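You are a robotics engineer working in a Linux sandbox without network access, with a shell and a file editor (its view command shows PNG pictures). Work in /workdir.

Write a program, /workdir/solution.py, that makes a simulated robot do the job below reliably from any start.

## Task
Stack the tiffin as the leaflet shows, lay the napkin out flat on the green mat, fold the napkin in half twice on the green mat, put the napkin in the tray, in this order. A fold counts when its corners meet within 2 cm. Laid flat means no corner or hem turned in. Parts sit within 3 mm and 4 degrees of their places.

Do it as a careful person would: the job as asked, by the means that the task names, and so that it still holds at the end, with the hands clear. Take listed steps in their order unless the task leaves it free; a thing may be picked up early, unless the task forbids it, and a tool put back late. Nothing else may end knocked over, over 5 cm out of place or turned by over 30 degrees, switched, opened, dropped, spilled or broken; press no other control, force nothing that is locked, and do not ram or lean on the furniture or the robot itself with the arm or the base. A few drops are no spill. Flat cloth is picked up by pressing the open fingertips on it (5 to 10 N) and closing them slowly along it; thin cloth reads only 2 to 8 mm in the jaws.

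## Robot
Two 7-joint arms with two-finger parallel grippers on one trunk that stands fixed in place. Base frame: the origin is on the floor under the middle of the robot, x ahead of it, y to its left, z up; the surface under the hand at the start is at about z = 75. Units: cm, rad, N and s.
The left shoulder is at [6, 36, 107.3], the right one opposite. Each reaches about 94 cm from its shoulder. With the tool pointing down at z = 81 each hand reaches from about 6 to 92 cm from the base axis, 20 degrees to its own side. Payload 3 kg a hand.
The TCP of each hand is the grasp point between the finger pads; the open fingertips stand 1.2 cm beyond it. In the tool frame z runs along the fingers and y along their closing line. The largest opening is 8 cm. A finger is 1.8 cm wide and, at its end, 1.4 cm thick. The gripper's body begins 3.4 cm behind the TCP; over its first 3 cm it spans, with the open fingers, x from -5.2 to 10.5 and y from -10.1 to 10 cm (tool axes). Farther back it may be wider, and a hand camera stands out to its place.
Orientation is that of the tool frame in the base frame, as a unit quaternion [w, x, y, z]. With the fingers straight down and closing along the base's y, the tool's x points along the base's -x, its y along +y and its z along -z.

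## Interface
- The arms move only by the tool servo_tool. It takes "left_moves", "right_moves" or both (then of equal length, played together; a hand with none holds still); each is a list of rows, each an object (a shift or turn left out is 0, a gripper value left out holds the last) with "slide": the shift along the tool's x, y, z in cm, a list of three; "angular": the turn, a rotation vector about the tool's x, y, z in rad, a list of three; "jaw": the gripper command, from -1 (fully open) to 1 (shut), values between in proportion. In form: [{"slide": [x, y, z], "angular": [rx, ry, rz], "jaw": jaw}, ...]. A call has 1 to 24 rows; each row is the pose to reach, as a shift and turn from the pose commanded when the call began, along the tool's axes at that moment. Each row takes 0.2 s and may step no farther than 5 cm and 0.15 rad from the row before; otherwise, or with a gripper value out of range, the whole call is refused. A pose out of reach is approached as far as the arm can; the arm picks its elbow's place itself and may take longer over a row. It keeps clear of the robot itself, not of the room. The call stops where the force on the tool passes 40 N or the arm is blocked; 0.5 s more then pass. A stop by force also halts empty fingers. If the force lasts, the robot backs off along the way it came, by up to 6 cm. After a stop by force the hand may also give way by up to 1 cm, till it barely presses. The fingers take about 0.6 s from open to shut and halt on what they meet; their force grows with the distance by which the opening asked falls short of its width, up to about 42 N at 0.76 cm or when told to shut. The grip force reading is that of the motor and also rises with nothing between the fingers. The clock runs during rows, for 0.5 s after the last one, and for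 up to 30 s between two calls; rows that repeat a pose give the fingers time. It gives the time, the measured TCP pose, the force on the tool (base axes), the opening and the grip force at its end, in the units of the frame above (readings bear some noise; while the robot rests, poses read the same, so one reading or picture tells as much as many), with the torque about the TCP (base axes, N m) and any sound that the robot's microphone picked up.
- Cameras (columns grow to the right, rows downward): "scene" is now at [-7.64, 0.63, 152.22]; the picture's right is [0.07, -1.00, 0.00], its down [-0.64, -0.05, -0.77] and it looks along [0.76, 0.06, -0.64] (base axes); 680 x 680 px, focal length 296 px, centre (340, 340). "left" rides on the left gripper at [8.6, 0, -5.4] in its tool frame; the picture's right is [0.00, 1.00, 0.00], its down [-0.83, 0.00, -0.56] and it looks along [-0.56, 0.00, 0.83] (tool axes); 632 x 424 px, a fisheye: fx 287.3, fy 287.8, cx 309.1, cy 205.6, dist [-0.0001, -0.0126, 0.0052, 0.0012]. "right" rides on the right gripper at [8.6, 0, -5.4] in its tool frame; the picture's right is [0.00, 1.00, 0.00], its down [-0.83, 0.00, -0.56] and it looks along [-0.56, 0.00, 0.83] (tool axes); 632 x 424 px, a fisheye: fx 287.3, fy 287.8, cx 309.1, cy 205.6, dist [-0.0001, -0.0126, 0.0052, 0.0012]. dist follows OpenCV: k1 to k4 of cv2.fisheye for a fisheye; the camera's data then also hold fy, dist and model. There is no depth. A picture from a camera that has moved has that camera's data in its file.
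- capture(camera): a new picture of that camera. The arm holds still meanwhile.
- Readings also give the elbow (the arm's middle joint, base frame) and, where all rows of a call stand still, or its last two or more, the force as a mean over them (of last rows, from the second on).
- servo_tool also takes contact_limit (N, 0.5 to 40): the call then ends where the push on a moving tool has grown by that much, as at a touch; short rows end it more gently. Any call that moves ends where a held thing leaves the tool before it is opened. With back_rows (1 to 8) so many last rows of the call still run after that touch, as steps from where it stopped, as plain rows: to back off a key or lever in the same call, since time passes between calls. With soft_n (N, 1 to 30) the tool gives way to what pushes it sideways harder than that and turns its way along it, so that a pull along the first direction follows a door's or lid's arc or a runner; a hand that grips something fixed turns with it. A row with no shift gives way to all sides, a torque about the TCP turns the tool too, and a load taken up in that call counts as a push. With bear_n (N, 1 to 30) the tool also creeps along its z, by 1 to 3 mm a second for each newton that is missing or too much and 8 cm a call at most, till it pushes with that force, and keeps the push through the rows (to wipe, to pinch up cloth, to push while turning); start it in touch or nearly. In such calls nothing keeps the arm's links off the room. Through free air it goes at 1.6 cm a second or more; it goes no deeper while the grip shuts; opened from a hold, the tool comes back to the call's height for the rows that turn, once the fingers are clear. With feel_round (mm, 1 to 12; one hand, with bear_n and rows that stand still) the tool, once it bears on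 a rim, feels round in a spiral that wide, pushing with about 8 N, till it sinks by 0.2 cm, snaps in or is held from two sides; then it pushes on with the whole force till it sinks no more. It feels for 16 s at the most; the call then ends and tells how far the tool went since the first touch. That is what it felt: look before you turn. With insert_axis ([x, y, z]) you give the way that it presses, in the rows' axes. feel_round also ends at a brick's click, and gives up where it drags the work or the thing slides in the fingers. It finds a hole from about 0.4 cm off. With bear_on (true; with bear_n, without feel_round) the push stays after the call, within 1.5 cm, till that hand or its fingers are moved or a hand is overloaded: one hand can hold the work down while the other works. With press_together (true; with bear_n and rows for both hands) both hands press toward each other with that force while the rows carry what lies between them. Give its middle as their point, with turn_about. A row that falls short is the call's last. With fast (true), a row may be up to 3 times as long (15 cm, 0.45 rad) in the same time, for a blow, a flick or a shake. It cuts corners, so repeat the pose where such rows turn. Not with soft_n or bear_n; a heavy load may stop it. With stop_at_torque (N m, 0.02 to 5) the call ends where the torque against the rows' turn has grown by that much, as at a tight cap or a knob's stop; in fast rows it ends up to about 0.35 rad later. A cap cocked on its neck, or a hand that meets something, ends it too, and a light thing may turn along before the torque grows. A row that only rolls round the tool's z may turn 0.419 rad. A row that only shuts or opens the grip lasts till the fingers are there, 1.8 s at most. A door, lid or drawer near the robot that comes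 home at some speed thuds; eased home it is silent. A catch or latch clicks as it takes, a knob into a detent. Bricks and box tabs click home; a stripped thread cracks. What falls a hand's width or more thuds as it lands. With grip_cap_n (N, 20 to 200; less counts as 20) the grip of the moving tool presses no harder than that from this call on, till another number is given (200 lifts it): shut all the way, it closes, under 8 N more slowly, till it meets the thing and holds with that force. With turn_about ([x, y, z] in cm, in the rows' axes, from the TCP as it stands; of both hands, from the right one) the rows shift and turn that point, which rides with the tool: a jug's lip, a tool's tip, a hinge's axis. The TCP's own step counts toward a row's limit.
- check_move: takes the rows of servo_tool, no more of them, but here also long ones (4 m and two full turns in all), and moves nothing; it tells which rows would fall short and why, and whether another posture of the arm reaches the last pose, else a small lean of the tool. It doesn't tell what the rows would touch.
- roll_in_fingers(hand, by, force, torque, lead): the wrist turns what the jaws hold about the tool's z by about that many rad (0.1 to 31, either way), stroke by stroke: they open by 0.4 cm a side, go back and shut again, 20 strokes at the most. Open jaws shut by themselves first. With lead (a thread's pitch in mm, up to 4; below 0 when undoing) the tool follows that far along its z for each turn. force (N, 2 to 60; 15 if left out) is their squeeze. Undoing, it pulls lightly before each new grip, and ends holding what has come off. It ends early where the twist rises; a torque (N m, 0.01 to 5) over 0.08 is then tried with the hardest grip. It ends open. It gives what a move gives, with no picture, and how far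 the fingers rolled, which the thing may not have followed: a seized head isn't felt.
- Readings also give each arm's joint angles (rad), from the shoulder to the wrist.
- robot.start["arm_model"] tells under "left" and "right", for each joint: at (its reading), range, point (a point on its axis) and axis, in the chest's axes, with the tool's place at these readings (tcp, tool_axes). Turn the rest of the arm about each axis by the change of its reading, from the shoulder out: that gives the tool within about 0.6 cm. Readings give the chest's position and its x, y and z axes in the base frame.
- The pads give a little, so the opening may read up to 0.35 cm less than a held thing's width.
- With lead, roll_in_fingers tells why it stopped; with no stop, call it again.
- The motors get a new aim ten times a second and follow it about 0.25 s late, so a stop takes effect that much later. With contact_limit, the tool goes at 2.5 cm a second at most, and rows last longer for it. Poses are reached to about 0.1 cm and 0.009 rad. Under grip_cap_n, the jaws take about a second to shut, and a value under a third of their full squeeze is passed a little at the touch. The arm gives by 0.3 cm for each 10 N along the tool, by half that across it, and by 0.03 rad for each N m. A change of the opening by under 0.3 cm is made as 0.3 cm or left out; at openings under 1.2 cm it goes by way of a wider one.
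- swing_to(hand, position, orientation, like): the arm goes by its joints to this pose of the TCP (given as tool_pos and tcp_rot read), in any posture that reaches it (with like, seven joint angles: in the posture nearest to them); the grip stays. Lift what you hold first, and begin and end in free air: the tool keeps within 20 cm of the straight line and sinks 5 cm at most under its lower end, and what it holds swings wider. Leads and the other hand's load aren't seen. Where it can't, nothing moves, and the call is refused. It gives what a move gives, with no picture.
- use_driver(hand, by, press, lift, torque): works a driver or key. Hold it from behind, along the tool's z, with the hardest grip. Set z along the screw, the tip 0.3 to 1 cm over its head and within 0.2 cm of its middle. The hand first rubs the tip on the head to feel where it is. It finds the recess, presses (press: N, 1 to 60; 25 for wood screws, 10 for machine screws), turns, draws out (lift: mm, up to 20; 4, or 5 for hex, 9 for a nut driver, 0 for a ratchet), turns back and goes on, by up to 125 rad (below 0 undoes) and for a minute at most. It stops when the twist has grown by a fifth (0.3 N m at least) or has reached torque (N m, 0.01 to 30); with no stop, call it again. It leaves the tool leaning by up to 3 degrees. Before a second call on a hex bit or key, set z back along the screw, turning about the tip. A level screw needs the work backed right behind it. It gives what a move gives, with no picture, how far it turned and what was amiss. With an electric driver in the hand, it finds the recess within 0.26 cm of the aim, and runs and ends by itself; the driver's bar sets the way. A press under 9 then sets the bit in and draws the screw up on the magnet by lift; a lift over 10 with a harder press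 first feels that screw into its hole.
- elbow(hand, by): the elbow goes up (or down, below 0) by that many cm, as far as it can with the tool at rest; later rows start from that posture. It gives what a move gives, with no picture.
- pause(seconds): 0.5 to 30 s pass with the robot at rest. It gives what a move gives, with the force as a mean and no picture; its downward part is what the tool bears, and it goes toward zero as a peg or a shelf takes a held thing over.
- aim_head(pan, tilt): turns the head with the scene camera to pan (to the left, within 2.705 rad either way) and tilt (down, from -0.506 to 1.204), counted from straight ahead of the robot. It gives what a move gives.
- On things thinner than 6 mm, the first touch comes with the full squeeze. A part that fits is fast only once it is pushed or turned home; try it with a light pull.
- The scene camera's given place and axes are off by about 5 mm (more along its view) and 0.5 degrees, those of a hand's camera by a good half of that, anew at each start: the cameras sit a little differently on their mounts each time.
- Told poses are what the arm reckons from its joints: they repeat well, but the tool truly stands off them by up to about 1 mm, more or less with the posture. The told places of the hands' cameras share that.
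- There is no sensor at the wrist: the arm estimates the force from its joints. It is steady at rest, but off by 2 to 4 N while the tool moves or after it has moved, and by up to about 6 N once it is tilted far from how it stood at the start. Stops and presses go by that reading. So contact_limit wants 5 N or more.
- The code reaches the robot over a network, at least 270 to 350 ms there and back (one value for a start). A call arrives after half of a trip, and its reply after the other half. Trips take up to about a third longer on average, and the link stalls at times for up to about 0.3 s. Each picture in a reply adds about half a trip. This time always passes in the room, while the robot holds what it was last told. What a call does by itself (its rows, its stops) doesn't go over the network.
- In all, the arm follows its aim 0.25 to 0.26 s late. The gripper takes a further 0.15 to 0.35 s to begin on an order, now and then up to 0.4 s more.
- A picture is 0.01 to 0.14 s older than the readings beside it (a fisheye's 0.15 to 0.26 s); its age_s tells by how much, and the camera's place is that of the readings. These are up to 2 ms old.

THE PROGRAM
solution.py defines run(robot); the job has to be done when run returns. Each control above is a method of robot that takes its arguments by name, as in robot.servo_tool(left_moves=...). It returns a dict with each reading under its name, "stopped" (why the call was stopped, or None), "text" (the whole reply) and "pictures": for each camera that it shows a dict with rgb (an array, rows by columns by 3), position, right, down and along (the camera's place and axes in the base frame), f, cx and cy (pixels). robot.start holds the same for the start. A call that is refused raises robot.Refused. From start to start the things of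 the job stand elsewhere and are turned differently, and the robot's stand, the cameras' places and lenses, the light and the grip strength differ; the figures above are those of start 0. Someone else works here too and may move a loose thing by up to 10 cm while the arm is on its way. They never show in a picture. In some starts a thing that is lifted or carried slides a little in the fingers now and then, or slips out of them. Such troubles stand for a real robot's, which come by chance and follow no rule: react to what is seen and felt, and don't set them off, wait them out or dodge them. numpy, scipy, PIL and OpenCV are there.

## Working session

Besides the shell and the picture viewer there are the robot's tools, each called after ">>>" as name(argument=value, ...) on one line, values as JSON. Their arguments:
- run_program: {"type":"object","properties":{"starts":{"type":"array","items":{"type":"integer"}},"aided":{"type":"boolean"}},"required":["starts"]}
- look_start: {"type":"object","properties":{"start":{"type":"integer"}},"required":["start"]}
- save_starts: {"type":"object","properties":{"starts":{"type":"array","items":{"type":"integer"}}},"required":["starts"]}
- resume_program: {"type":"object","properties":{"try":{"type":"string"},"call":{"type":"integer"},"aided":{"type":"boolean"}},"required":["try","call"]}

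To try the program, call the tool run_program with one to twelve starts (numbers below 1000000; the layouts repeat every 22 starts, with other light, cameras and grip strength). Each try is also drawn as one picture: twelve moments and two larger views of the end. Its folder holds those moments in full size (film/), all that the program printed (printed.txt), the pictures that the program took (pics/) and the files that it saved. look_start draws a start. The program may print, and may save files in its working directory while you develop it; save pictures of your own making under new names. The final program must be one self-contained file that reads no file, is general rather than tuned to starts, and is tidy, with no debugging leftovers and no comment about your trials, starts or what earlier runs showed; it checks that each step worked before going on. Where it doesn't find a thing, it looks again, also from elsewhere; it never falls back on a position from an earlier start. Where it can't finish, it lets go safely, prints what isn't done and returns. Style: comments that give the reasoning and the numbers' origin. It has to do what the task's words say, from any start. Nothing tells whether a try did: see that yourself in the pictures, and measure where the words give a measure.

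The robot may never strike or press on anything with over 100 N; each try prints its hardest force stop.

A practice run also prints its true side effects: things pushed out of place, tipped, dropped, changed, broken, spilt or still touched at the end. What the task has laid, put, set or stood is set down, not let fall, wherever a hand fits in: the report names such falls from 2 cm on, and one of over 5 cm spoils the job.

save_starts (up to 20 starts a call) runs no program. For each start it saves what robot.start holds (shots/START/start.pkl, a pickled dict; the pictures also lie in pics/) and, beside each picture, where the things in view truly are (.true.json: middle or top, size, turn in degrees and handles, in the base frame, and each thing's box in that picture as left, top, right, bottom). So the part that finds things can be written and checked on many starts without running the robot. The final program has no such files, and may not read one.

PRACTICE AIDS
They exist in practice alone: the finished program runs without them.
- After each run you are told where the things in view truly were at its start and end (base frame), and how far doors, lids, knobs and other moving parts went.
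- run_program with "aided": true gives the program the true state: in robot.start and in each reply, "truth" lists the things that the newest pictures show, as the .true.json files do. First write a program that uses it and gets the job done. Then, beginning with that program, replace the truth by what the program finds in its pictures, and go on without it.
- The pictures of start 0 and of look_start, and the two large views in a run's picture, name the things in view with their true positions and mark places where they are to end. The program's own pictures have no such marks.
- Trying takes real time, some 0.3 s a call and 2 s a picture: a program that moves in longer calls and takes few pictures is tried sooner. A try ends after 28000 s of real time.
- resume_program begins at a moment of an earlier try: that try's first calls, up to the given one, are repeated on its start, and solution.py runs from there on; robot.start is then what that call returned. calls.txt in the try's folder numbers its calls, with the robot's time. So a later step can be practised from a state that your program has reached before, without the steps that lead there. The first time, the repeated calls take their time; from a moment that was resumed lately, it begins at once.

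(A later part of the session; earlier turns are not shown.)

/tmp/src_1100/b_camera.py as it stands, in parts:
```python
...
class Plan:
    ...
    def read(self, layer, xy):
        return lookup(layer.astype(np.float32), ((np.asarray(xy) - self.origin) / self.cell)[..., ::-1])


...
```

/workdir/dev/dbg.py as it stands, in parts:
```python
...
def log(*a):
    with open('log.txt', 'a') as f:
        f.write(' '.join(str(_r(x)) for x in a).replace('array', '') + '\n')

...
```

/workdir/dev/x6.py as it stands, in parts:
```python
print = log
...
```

```bash
cd /workdir; cat > dev/line.py <<'E'
import sys,re
run=sys.argv[1]
for s in sys.argv[2:]:
    o=[]
    for l in open(f'/workdir/runs/{run}_start{s}/log.txt'):
        if l.startswith('> fold_across') and '-a' not in sys.argv: o.append('FOLD'); continue
        m=re.match(r'\s*pic(\d+) (\w) t(\d+).*open ([\d.]+)',l)
        if m:
            if m[4]!='0.26' : o.append('%s:%s'%(m[1],m[4][1:]))
            t=m[3]
        elif l.startswith('>'): o.append('|'+l.split()[1][:6].upper()+'@'+t)
        elif l.startswith('tight'): o.append('T%.0f'%float(l.split()[2]))
        elif l.startswith('second'): o.append('S%.1f'%float(re.search(r'\] ([-\d.]+)\)',l)[1]))
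        elif l.startswith('drag'): o.append('D'+l.split()[1][0])
        elif l.startswith('stroke'): o.append('s'+l.split()[1])
        elif '!!' in l: o.append('!'+('40' if 'limit' in l else 'arm' if 'other arm' in l else 'str' if 'stretched' in l else 'j' if 'at its end' in l else '?'))
        elif 'False' in l and l.startswith('   .'): o.append(l.split()[1]+'X')
        elif l.startswith(('SWING','   MOVED','GIVEUP','CRASH','STRIP','QUARTER','TRAY')) or 'FLIP' in l and 'True' in l: o.append(' '.join(l.split()[:2]))
    print('==',s,' '.join(o))
E
cat > dev/folds.py <<'E'
import sys,re,numpy as np
run=sys.argv[1]
def cs(l): return np.array([[float(v) for v in p.split(',')] for p in l.split()[3:7]])
for s in sys.argv[2:]:
    L=open(f'/workdir/runs/{run}_start{s}/log.txt').read().split('\n'); last=None; tag=''; names=None; sq=''
    for l in L:
        l=re.sub(r' +',' ',l).strip()
        if l.startswith('VARIANT'): print('==',s,l[8:])
        if l.startswith('pic'): last=cs(l); top=l.split()[10]; pic=l.split()[0][3:]
        if l.startswith('square'): sq=l.split('] [')[1].split(']')[0]
        if l.startswith('> fold_across'):
            c=last; o=np.argsort(c[:,0]); n=sorted(o[:2],key=lambda i:c[i,1]); f=sorted(o[2:],key=lambda i:c[i,1]); names=[f[0],n[0],n[1],f[1]]  # bottom..top
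            c=c[names]; print(' flat p%s FR,NR,NL,FL z'%pic,c[:,2],'skew %.1f'%((c[0,1]+c[3,1]-c[1,1]-c[2,1])/2),'depth %.1f %.1f'%(c[0,0]-c[1,0],c[3,0]-c[2,0]),'gaps(NL,NR,FR,FL)',sq)
        if names is None: continue
        c=last[names]
        if l.startswith('strip'):
            print(' strip p%s near-far: R'%pic,(c[1]-c[0]).round(1),'L',(c[2]-c[3]).round(1),'Q',l[l.index('] [')+2:])
        def sp(): return 'xy %.1f 3d %.1f top %s | '%(np.linalg.norm(c[:,None,:2]-c[:,:2],axis=-1).max(),np.linalg.norm(c[:,None]-c,axis=-1).max(),top)+' '.join('%.1f,%.1f,%.1f'%tuple(p) for p in c-[*c[:,:2].mean(0),0])
        if l.startswith('quarter'): print(' quart p%s'%pic,sp(),'Q',l[l.index('] [')+2:])
        if l.startswith('laid'): print(' tray  p%s'%pic,sp(),'Q',l[l.index('] [')+2:l.index('(')])
        if l.startswith('@'): tag=l[2:]
        elif tag and l.startswith('pic'):
            if '-v' in sys.argv or 1: print('   ',tag,pic,sp())
            tag=''
E
S="133 151 116 117 119 122 110 112 113 114 115 118"; python3 dev/line.py 072 $S; python3 dev/folds.py 072 133 116 117 122 112 113 114 115 118
```

```text
== 133 |OPEN_U@54 12:.48 13:.49 |OPEN_U@103 14:.4 S0.5 T25 15:.72 16:.77 |TURN_O@207 T20 !? !arm !? 17:.93 18:.93 s14 19:.94 |TURN_O@318 T23 20:.96 FOLD 21:.51 |FOLD_A@458 22:.27 |PUT_IN@537 23:.27 24:.23 25:.32 26:.31 27:.31 28:.32 29:.32 TRAY False
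== 151 |OPEN_U@55 12:.31 S0.8 T23 13:.25 14:.25 15:.25 |OPEN_U@155 16:.33 S0.6 T22 17:.44 18:.48 |OPEN_U@263 19:.37 S0.7 !40 T30 20:.37 S0.8 T21 21:.49 |OPEN_U@409 22:.36 S0.7 T24 23:.31 24:.32 25:.32 GIVEUP time
== 116 |OPEN_U@54 12:.39 S0.9 T30 13:.36 S0.8 T23 14:.96 |TURN_O@191 T22 15:.95 s28 16:.96 FOLD 17:.51 |FOLD_A@367 18:.28 |PUT_IN@451 19:.28 TRAY False
== 117 |OPEN_U@55 12:.42 S0.4 T24 13:.76 14:.79 |TURN_O@157 T23 15:.99 FOLD 16:.51 |FOLD_A@303 17:.27 |PUT_IN@382 18:.27 19:.22 20:.1 21:.17 23:.27 24:.27 TRAY True
== 119 |OPEN_U@55 12:.43 S0.8 !40 !40 T27 13:.43 S0.9 T22 FLIP left SWING left 14:.46 |OPEN_U@210 !? 15:.44 16:.44 |OPEN_U@247 17:.33 S0.6 T30 18:.48 S0.7 T23 19:.62 |TURN_O@391 Dl 20:.57 21:.57 Dr 22:.57 23:.57 |OPEN_U@456 24:.41 S0.7 T30 25:.47 S0.8 T23 26:.67 GIVEUP time
== 122 |OPEN_U@54 12:.51 S0.9 T30 13:.44 S0.4 !arm T20 FLIP left SWING left 14:.62 |TURN_O@197 Dl 15:.59 Dr 16:.62 17:.62 |OPEN_U@258 18:.38 S0.8 T24 19:.64 20:.66 |TURN_O@360 T23 21:.96 FOLD 22:.52 STRIP REJECTED 23:.52 |FOLD_A@503 24:.28 |PUT_IN@583 25:.28 26:.25 27:.12 28:.25 29:.27 30:.27 31:.27 TRAY False
== 110 |OPEN_U@54 12:.5 S0.9 T30 13:.43 S0.0 T20 14:.69 |TURN_O@194 Dl !40 15:.66 Dl 16:.61 17:.61 |OPEN_U@242 18:.4 S0.8 T30 19:.43 S0.9 T22 20:.77 |TURN_O@377 T23 21:.96 s28 22:.95 |TURN_O@477 T23 23:.96 s42 24:.96 GIVEUP time
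== 112 |OPEN_U@54 12:.34 S0.9 T30 13:.37 S0.9 T23 14:.87 |TURN_O@196 !40 !40 T23 15:.96 FOLD 16:.5 |FOLD_A@355 17:.27 |PUT_IN@441 18:.27 19:.22 20:.09 21:.21 TRAY True
== 113 |OPEN_U@57 12:.39 S0.9 T30 13:.37 S0.9 T22 14:.96 |TURN_O@201 !40 !40 T23 15:.87 s4 s0 s14 s9 16:.84 s35 s39 s31 17:.92 FOLD 18:.49 |FOLD_A@524 QUARTER REJECTED |PUT_IN@619 22:.23 23:.11 24:.24 TRAY True
== 114 |OPEN_U@56 12:.41 S0.9 T30 13:.42 S0.9 T24 14:.71 |TURN_O@194 T22 15:.92 s43 16:.91 |TURN_O@304 T23 17:.98 FOLD 18:.5 |FOLD_A@470 |PUT_IN@557 21:.23 22:.12 23:.2 24:.28 25:.28 26:.28 TRAY False
== 115 |OPEN_U@54 12:.4 S0.9 T26 13:.45 S0.8 T23 14:.68 |TURN_O@191 Dl 15:.72 Dr 16:.69 17:.69 |OPEN_U@237 18:.41 S0.9 T30 19:.4 S0.9 T23 20:.82 |TURN_O@374 T23 21:.94 FOLD 22:.49 STRIP REJECTED 23:.49 |FOLD_A@528 QUARTER REJECTED |PUT_IN@616 27:.22 28:.1 29:.23 30:.25 TRAY False
== 118 |OPEN_U@54 12:.31 S0.6 T29 13:.4 S0.8 T21 14:.85 |TURN_O@192 T23 15:.94 FOLD 16:.49 |FOLD_A@346 |PUT_IN@433 19:.23 20:.11 21:.23 TRAY True
== 133 (4.5 -1)
 flat p20 FR,NR,NL,FL z [0.1 0.4 0.1 1.2] skew 1.4 depth 25.6 26.1 gaps(NL,NR,FR,FL) 0.75 0.4 1.39 0.14
 strip p21 near-far: R [-1.4 -1.9 -0.2] L [-0.5 -1.1  0. ] Q [27.37 13.35 26.88 13.16] [0.59 0.46 0.13 0.24] 0.51
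 quart p22 xy 2.7 3d 3.0 top 1.6 | 1.0,1.5,0.2 -0.4,-0.2,0.2 -0.3,-0.6,1.3 -0.4,-0.8,1.6 Q [12.8 12.75 12.3 12.76] [0.05 0.73 0. 0.07] 0.34
    gather 24 xy 3.6 3d 3.9 top 3.2 | 0.8,0.1,0.1 -0.1,-0.8,1.2 0.3,-1.3,1.8 -0.9,2.1,3.0
    hanging 25 xy 18.7 3d 23.1 top 16.4 | 3.2,5.1,0.5 3.9,6.8,3.7 -4.0,-1.4,1.1 -3.1,-10.5,16.4
    laid 26 xy 11.3 3d 11.5 top 4.5 | 3.1,2.8,0.5 3.9,4.5,3.7 -3.9,-3.8,1.7 -3.1,-3.5,3.5
    sweep 27 xy 11.0 3d 11.2 top 4.3 | 2.7,2.2,0.5 3.5,3.7,3.6 -4.1,-4.2,1.7 -2.2,-1.8,0.4
 tray  p29 xy 10.9 3d 11.1 top 4.2 | 2.5,2.0,0.5 3.3,4.1,3.3 -3.9,-4.1,1.2 -2.0,-1.9,0.4 Q [17.67 14.23 18.24 11.86] [0.17 2.87 1.09 2.26] 2.09 
== 116 (0 1)
 flat p16 FR,NR,NL,FL z [1.2 1.  0.1 1. ] skew 1.9 depth 25.9 26.5 gaps(NL,NR,FR,FL) 0.6 0.27 0.9 0.23
 strip p17 near-far: R [-0.5 -0.7  0.7] L [-0.4 -0.2 -0.1] Q [27.84 12.63 26.13 12.75] [0.66 0.49 0.29 0.29] 0.58
 quart p18 xy 3.4 3d 3.6 top 1.5 | -0.3,1.6,0.2 -0.7,1.2,0.9 0.2,-1.8,1.4 0.7,-1.1,1.2 Q [13.84 13.36 12.9 13.21] [0.57 0.76 0.03 0.06] 0.33
== 117 (4.5 -1)
 flat p15 FR,NR,NL,FL z [0.2 1.  0.8 1.1] skew -1.1 depth 26.2 26.2 gaps(NL,NR,FR,FL) 0.43 1.16 0.22 0.28
 strip p16 near-far: R [0.4 1.5 1. ] L [-0.1  0.3  0.6] Q [27.1 13.38 26.49 13.39] [0.51 0.5 0.17 0.38] 0.51
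 quart p17 xy 1.1 3d 1.3 top 1.2 | 0.0,-0.3,0.1 0.1,0.6,0.5 0.1,-0.5,0.3 -0.2,0.4,1.2 Q [13.72 12.52 12.74 12.8 ] [0.18 0.25 0.27 0.05] 0.41
    gather 19 xy 1.6 3d 3.0 top 3.8 | -0.3,0.1,1.0 -0.4,0.7,1.4 -0.1,-0.3,2.3 0.7,-0.5,3.8
    hanging 20 xy 3.8 3d 5.5 top 18.3 | -0.6,-0.4,15.8 -1.0,-0.4,14.4 -0.8,-0.4,17.3 2.5,1.1,18.3
    laid 21 xy 2.1 3d 5.0 top 6.1 | -0.2,-0.1,2.7 -0.4,0.0,1.4 -0.5,-0.5,4.0 1.2,0.5,6.1
    sweep 22 xy 3.1 3d 3.2 top 2.7 | 0.1,-1.0,2.0 -1.0,-1.2,1.3 0.7,0.8,1.2 0.3,1.6,0.5
 tray  p24 xy 2.0 3d 2.2 top 2.1 | 0.4,-0.8,1.3 -0.7,-0.8,0.6 0.4,0.5,0.7 -0.0,1.2,0.4 Q [13.46 13.21 13.18 13.33] [0.35 0.31 0.29 0.09] 0.22 
== 122 (0 1)
 flat p21 FR,NR,NL,FL z [2.1 1.  0.3 0.5] skew 2.0 depth 25.8 26.3 gaps(NL,NR,FR,FL) 0.62 0.1 0.31 0.52
 strip p22 near-far: R [-2.4 -0.3  0.2] L [-1.2  0.1  0. ] Q [27.47 13.95 27. 13.21] [0.5 0.63 0.18 0.28] 0.75
 quart p24 xy 2.5 3d 2.6 top 2.3 | 1.6,-0.3,0.3 -0.9,-0.6,0.8 -0.5,-0.5,1.8 -0.1,1.4,1.1 Q [13.89 13.85 13.29 13.91] [0.89 0.18 0.13 0.76] 0.35
    gather 26 xy 3.1 3d 3.4 top 2.8 | 0.2,-1.2,0.9 0.2,0.1,1.3 0.8,-0.7,2.8 -1.1,1.7,1.2
    hanging 27 xy 3.1 3d 3.4 top 20.9 | 0.0,-1.2,19.0 0.2,0.1,19.4 0.8,-0.7,20.9 -1.0,1.8,19.3
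    laid 28 xy 3.2 3d 3.4 top 4.5 | -0.1,-1.3,2.9 0.1,0.1,3.1 1.0,-0.4,4.5 -1.1,1.7,2.9
    released 29 xy 4.5 3d 4.6 top 2.6 | 0.8,-0.7,0.6 -0.5,-1.2,1.2 -1.0,-1.1,1.6 0.6,3.1,2.5
 tray  p31 xy 3.5 3d 3.7 top 2.4 | 1.2,-0.3,0.4 -0.6,-1.0,1.0 -0.8,-1.0,1.2 0.3,2.3,2.3 Q [13.77 13.86 13.36 14.9 ] [1.16 0.43 0.16 0.3 ] 0.24 
== 112 (4.5 1)
 flat p15 FR,NR,NL,FL z [0.5 0.3 1.  0.1] skew -1.1 depth 25.2 26.2 gaps(NL,NR,FR,FL) 0.35 0.44 0.94 0.96
 strip p16 near-far: R [-1.3 -0.9  0.1] L [-0.3 -0.5  0.9] Q [27.4 12.49 26.69 12.84] [0.61 0.39 0.23 0.28] 0.39
 quart p17 xy 1.5 3d 1.7 top 1.5 | 0.9,0.4,0.3 -0.4,-0.4,0.6 -0.1,-0.7,0.6 -0.5,0.6,1.3 Q [13.74 13.22 12.95 12.92] [0.21 0.59 0.18 0.06] 0.47
    gather 19 xy 3.0 3d 3.1 top 4.1 | 0.8,-0.1,1.2 -0.1,-1.3,1.9 0.0,-0.1,2.6 -0.8,1.6,2.7
    hanging 20 xy 3.5 3d 3.6 top 17.4 | 0.5,-0.1,15.7 -0.7,-1.1,16.1 0.2,-1.0,16.6 0.0,2.3,17.2
    laid 21 xy 3.3 3d 3.3 top 5.0 | 0.5,-0.3,2.9 -0.6,-1.1,3.7 0.3,-0.9,4.2 -0.1,2.2,3.8
    released 22 xy 1.4 3d 1.9 top 2.6 | 0.8,0.1,1.2 -0.5,-0.5,1.5 0.1,-0.5,1.9 -0.4,0.8,2.6
 tray  p24 xy 1.3 3d 1.6 top 2.0 | 0.7,-0.1,0.7 -0.5,-0.2,1.1 0.1,-0.5,1.1 -0.3,0.7,1.7 Q [13.2 13.52 13.55 13.25] [0.23 0.13 1.04 0.14] 0.61 
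== 113 (0 1)
 flat p17 FR,NR,NL,FL z [1.4 0.1 0.1 2.3] skew 0.2 depth 25.9 24.9 gaps(NL,NR,FR,FL) 0.38 0.39 0.23 0.96
 strip p18 near-far: R [-1.  -0.2 -0.7] L [-0.3  0.1  0. ] Q [27.16 12.98 26.26 12.55] [0.52 0.8 0.25 0.23] 0.75
 quart p19 xy 1.8 3d 2.0 top 1.5 | 0.4,-0.8,0.5 -0.4,-0.6,0.3 -0.0,0.3,1.1 0.1,1.0,1.3 Q [14.12 13.65 13.78 13.06] [0.56 0.22 0.75 0.16] 0.24
    gather 22 xy 1.3 3d 2.4 top 3.4 | 0.4,-0.4,1.1 0.0,-0.1,1.1 0.0,-0.1,3.4 -0.5,0.5,3.1
    hanging 23 xy 1.2 3d 2.4 top 22.1 | 0.3,-0.5,19.8 0.0,-0.1,19.8 -0.1,0.1,22.1 -0.4,0.5,21.8
    laid 24 xy 1.5 3d 2.5 top 5.1 | 0.2,-0.7,2.9 -0.1,-0.3,3.0 0.2,0.4,5.1 -0.2,0.7,4.8
    released 25 xy 1.3 3d 2.1 top 2.0 | 0.8,0.2,0.4 0.1,-0.5,0.4 -0.4,-0.1,1.9 -0.5,0.4,2.0
 tray  p27 xy 1.5 3d 2.0 top 1.8 | 1.0,0.2,0.4 0.1,-0.5,0.4 -0.4,-0.1,1.6 -0.5,0.5,1.7 Q [13.66 12.83 13.53 13.45] [0.37 0.77 0.33 0.06] 0.43 
== 114 (4.5 -1)
 flat p17 FR,NR,NL,FL z [0.1 0.1 0.8 0.4] skew 0.8 depth 26.5 27.0 gaps(NL,NR,FR,FL) 0.49 0.36 1.74 0.56
 strip p18 near-far: R [-0.8  0.4 -0.4] L [-0.3  0.2  1.1] Q [27.45 13.59 26.65 13.44] [0.44 0.7 0.23 0.18] 0.51
 quart p19 xy 2.0 3d 2.0 top 2.1 | 0.5,-0.5,0.2 -0.5,-0.1,0.1 0.2,-0.7,0.8 -0.2,1.2,1.1 Q [13.48 12.76 13.21 13.06] [0.57 0.52 0.15 0.18] 0.25
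    gather 21 xy 2.5 3d 3.0 top 2.9 | 0.7,-0.6,1.1 0.2,-0.6,1.2 -0.3,-0.2,2.5 -0.5,1.6,2.7
    hanging 22 xy 2.5 3d 3.0 top 17.3 | 0.6,-0.9,15.2 -0.1,-0.7,15.6 -0.2,0.3,17.1 -0.3,1.4,16.9
    laid 23 xy 2.3 3d 3.3 top 4.7 | 0.4,-0.8,2.4 -0.1,-0.8,2.5 -0.2,0.2,4.4 0.1,1.5,4.7
    sweep 24 xy 4.0 3d 4.4 top 3.5 | 0.6,-2.0,2.3 0.3,-1.4,2.5 -0.4,1.5,1.4 -0.7,1.8,0.4
 tray  p26 xy 3.3 3d 3.6 top 3.5 | 0.9,-1.5,1.7 0.3,-1.1,2.1 -0.4,1.3,1.2 -0.7,1.4,0.4 Q [14.47 12.87 14.92 13.58] [0.16 0.23 0.27 0.21] 0.2 
== 115 (4.5 1)
 flat p21 FR,NR,NL,FL z [0.1 0.3 0.6 1.3] skew -2.4 depth 26.3 26.0 gaps(NL,NR,FR,FL) 0.36 0.91 0.89 0. 
 strip p22 near-far: R [-1.7  1.6 -0.5] L [-2.4  0.7  0. ] Q [27.75 13.08 26.02 12.76] [0.51 1.51 0.17 0.1 ] 0.47
 quart p24 xy 3.0 3d 3.0 top 1.8 | 0.9,-1.2,0.8 -0.6,0.3,0.1 -1.0,-0.8,1.1 0.6,1.7,1.3 Q [14.43 12.38 13.16 13.37] [1.16 0.37 0.21 0.74] 0.33
    gather 27 xy 1.9 3d 4.0 top 3.5 | 0.6,-0.4,0.0 0.2,-0.9,2.1 -1.0,0.6,3.5 0.1,0.9,1.8
    hanging 28 xy 2.3 3d 4.1 top 18.4 | 0.6,-0.9,15.0 -0.1,-0.6,17.6 -0.9,0.9,18.4 0.5,0.7,16.9
    laid 29 xy 2.9 3d 4.2 top 5.0 | 0.4,-1.3,1.9 0.0,-0.6,4.5 -0.8,1.2,5.0 0.3,0.6,3.4
    released 30 xy 2.2 3d 3.7 top 3.8 | 0.5,-1.0,0.5 -0.2,-0.2,2.6 -0.8,0.2,3.8 0.5,1.2,2.5
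 tray  p32 xy 2.5 3d 2.5 top 2.8 | 0.5,-1.1,1.1 -0.6,-0.3,1.1 -0.5,0.0,2.0 0.7,1.4,1.3 Q [14.37 12. 13.22 14.02] [1.42 0.7 0.07 0.45] 0.41 
== 118 (0 1)
 flat p15 FR,NR,NL,FL z [0.2 0.1 0.3 0.6] skew -0.6 depth 26.4 26.2 gaps(NL,NR,FR,FL) 0.35 0.24 1.27 0.5 
 strip p16 near-far: R [-0.7  1.2  0. ] L [-0.9  1.   0.4] Q [27.97 12.87 26.25 12.69] [0.43 1.05 0.15 0.11] 0.66
 quart p17 xy 2.0 3d 2.4 top 1.8 | 0.2,-0.6,0.1 -0.5,0.6,0.2 0.2,-0.9,1.3 0.2,1.1,1.8 Q [13.36 13.76 12.91 12.85] [0.3 0.77 0.49 0.04] 0.45
    gather 19 xy 1.6 3d 3.5 top 3.5 | 0.2,-0.4,0.1 -0.9,0.6,0.6 0.2,-0.6,1.9 0.4,0.4,3.5
    hanging 20 xy 1.6 3d 3.5 top 21.9 | 0.2,-0.5,18.6 -0.9,0.5,19.1 0.3,-0.6,20.4 0.5,0.5,21.9
    laid 21 xy 2.0 3d 3.4 top 4.9 | -0.1,-0.7,2.0 -1.1,0.4,2.4 0.4,-0.5,3.7 0.8,0.9,4.9
    released 22 xy 1.8 3d 2.4 top 2.5 | 0.0,-0.2,0.4 -0.7,0.4,0.4 0.5,-1.0,0.9 0.2,0.9,2.5
 tray  p24 xy 1.8 3d 2.6 top 2.3 | -0.1,-0.2,0.4 -0.7,0.3,0.4 0.6,-0.9,0.5 0.3,0.9,2.3 Q [13.69 13.31 13. 13.11] [0.47 0.97 0.28 0.26] 0.48 
```

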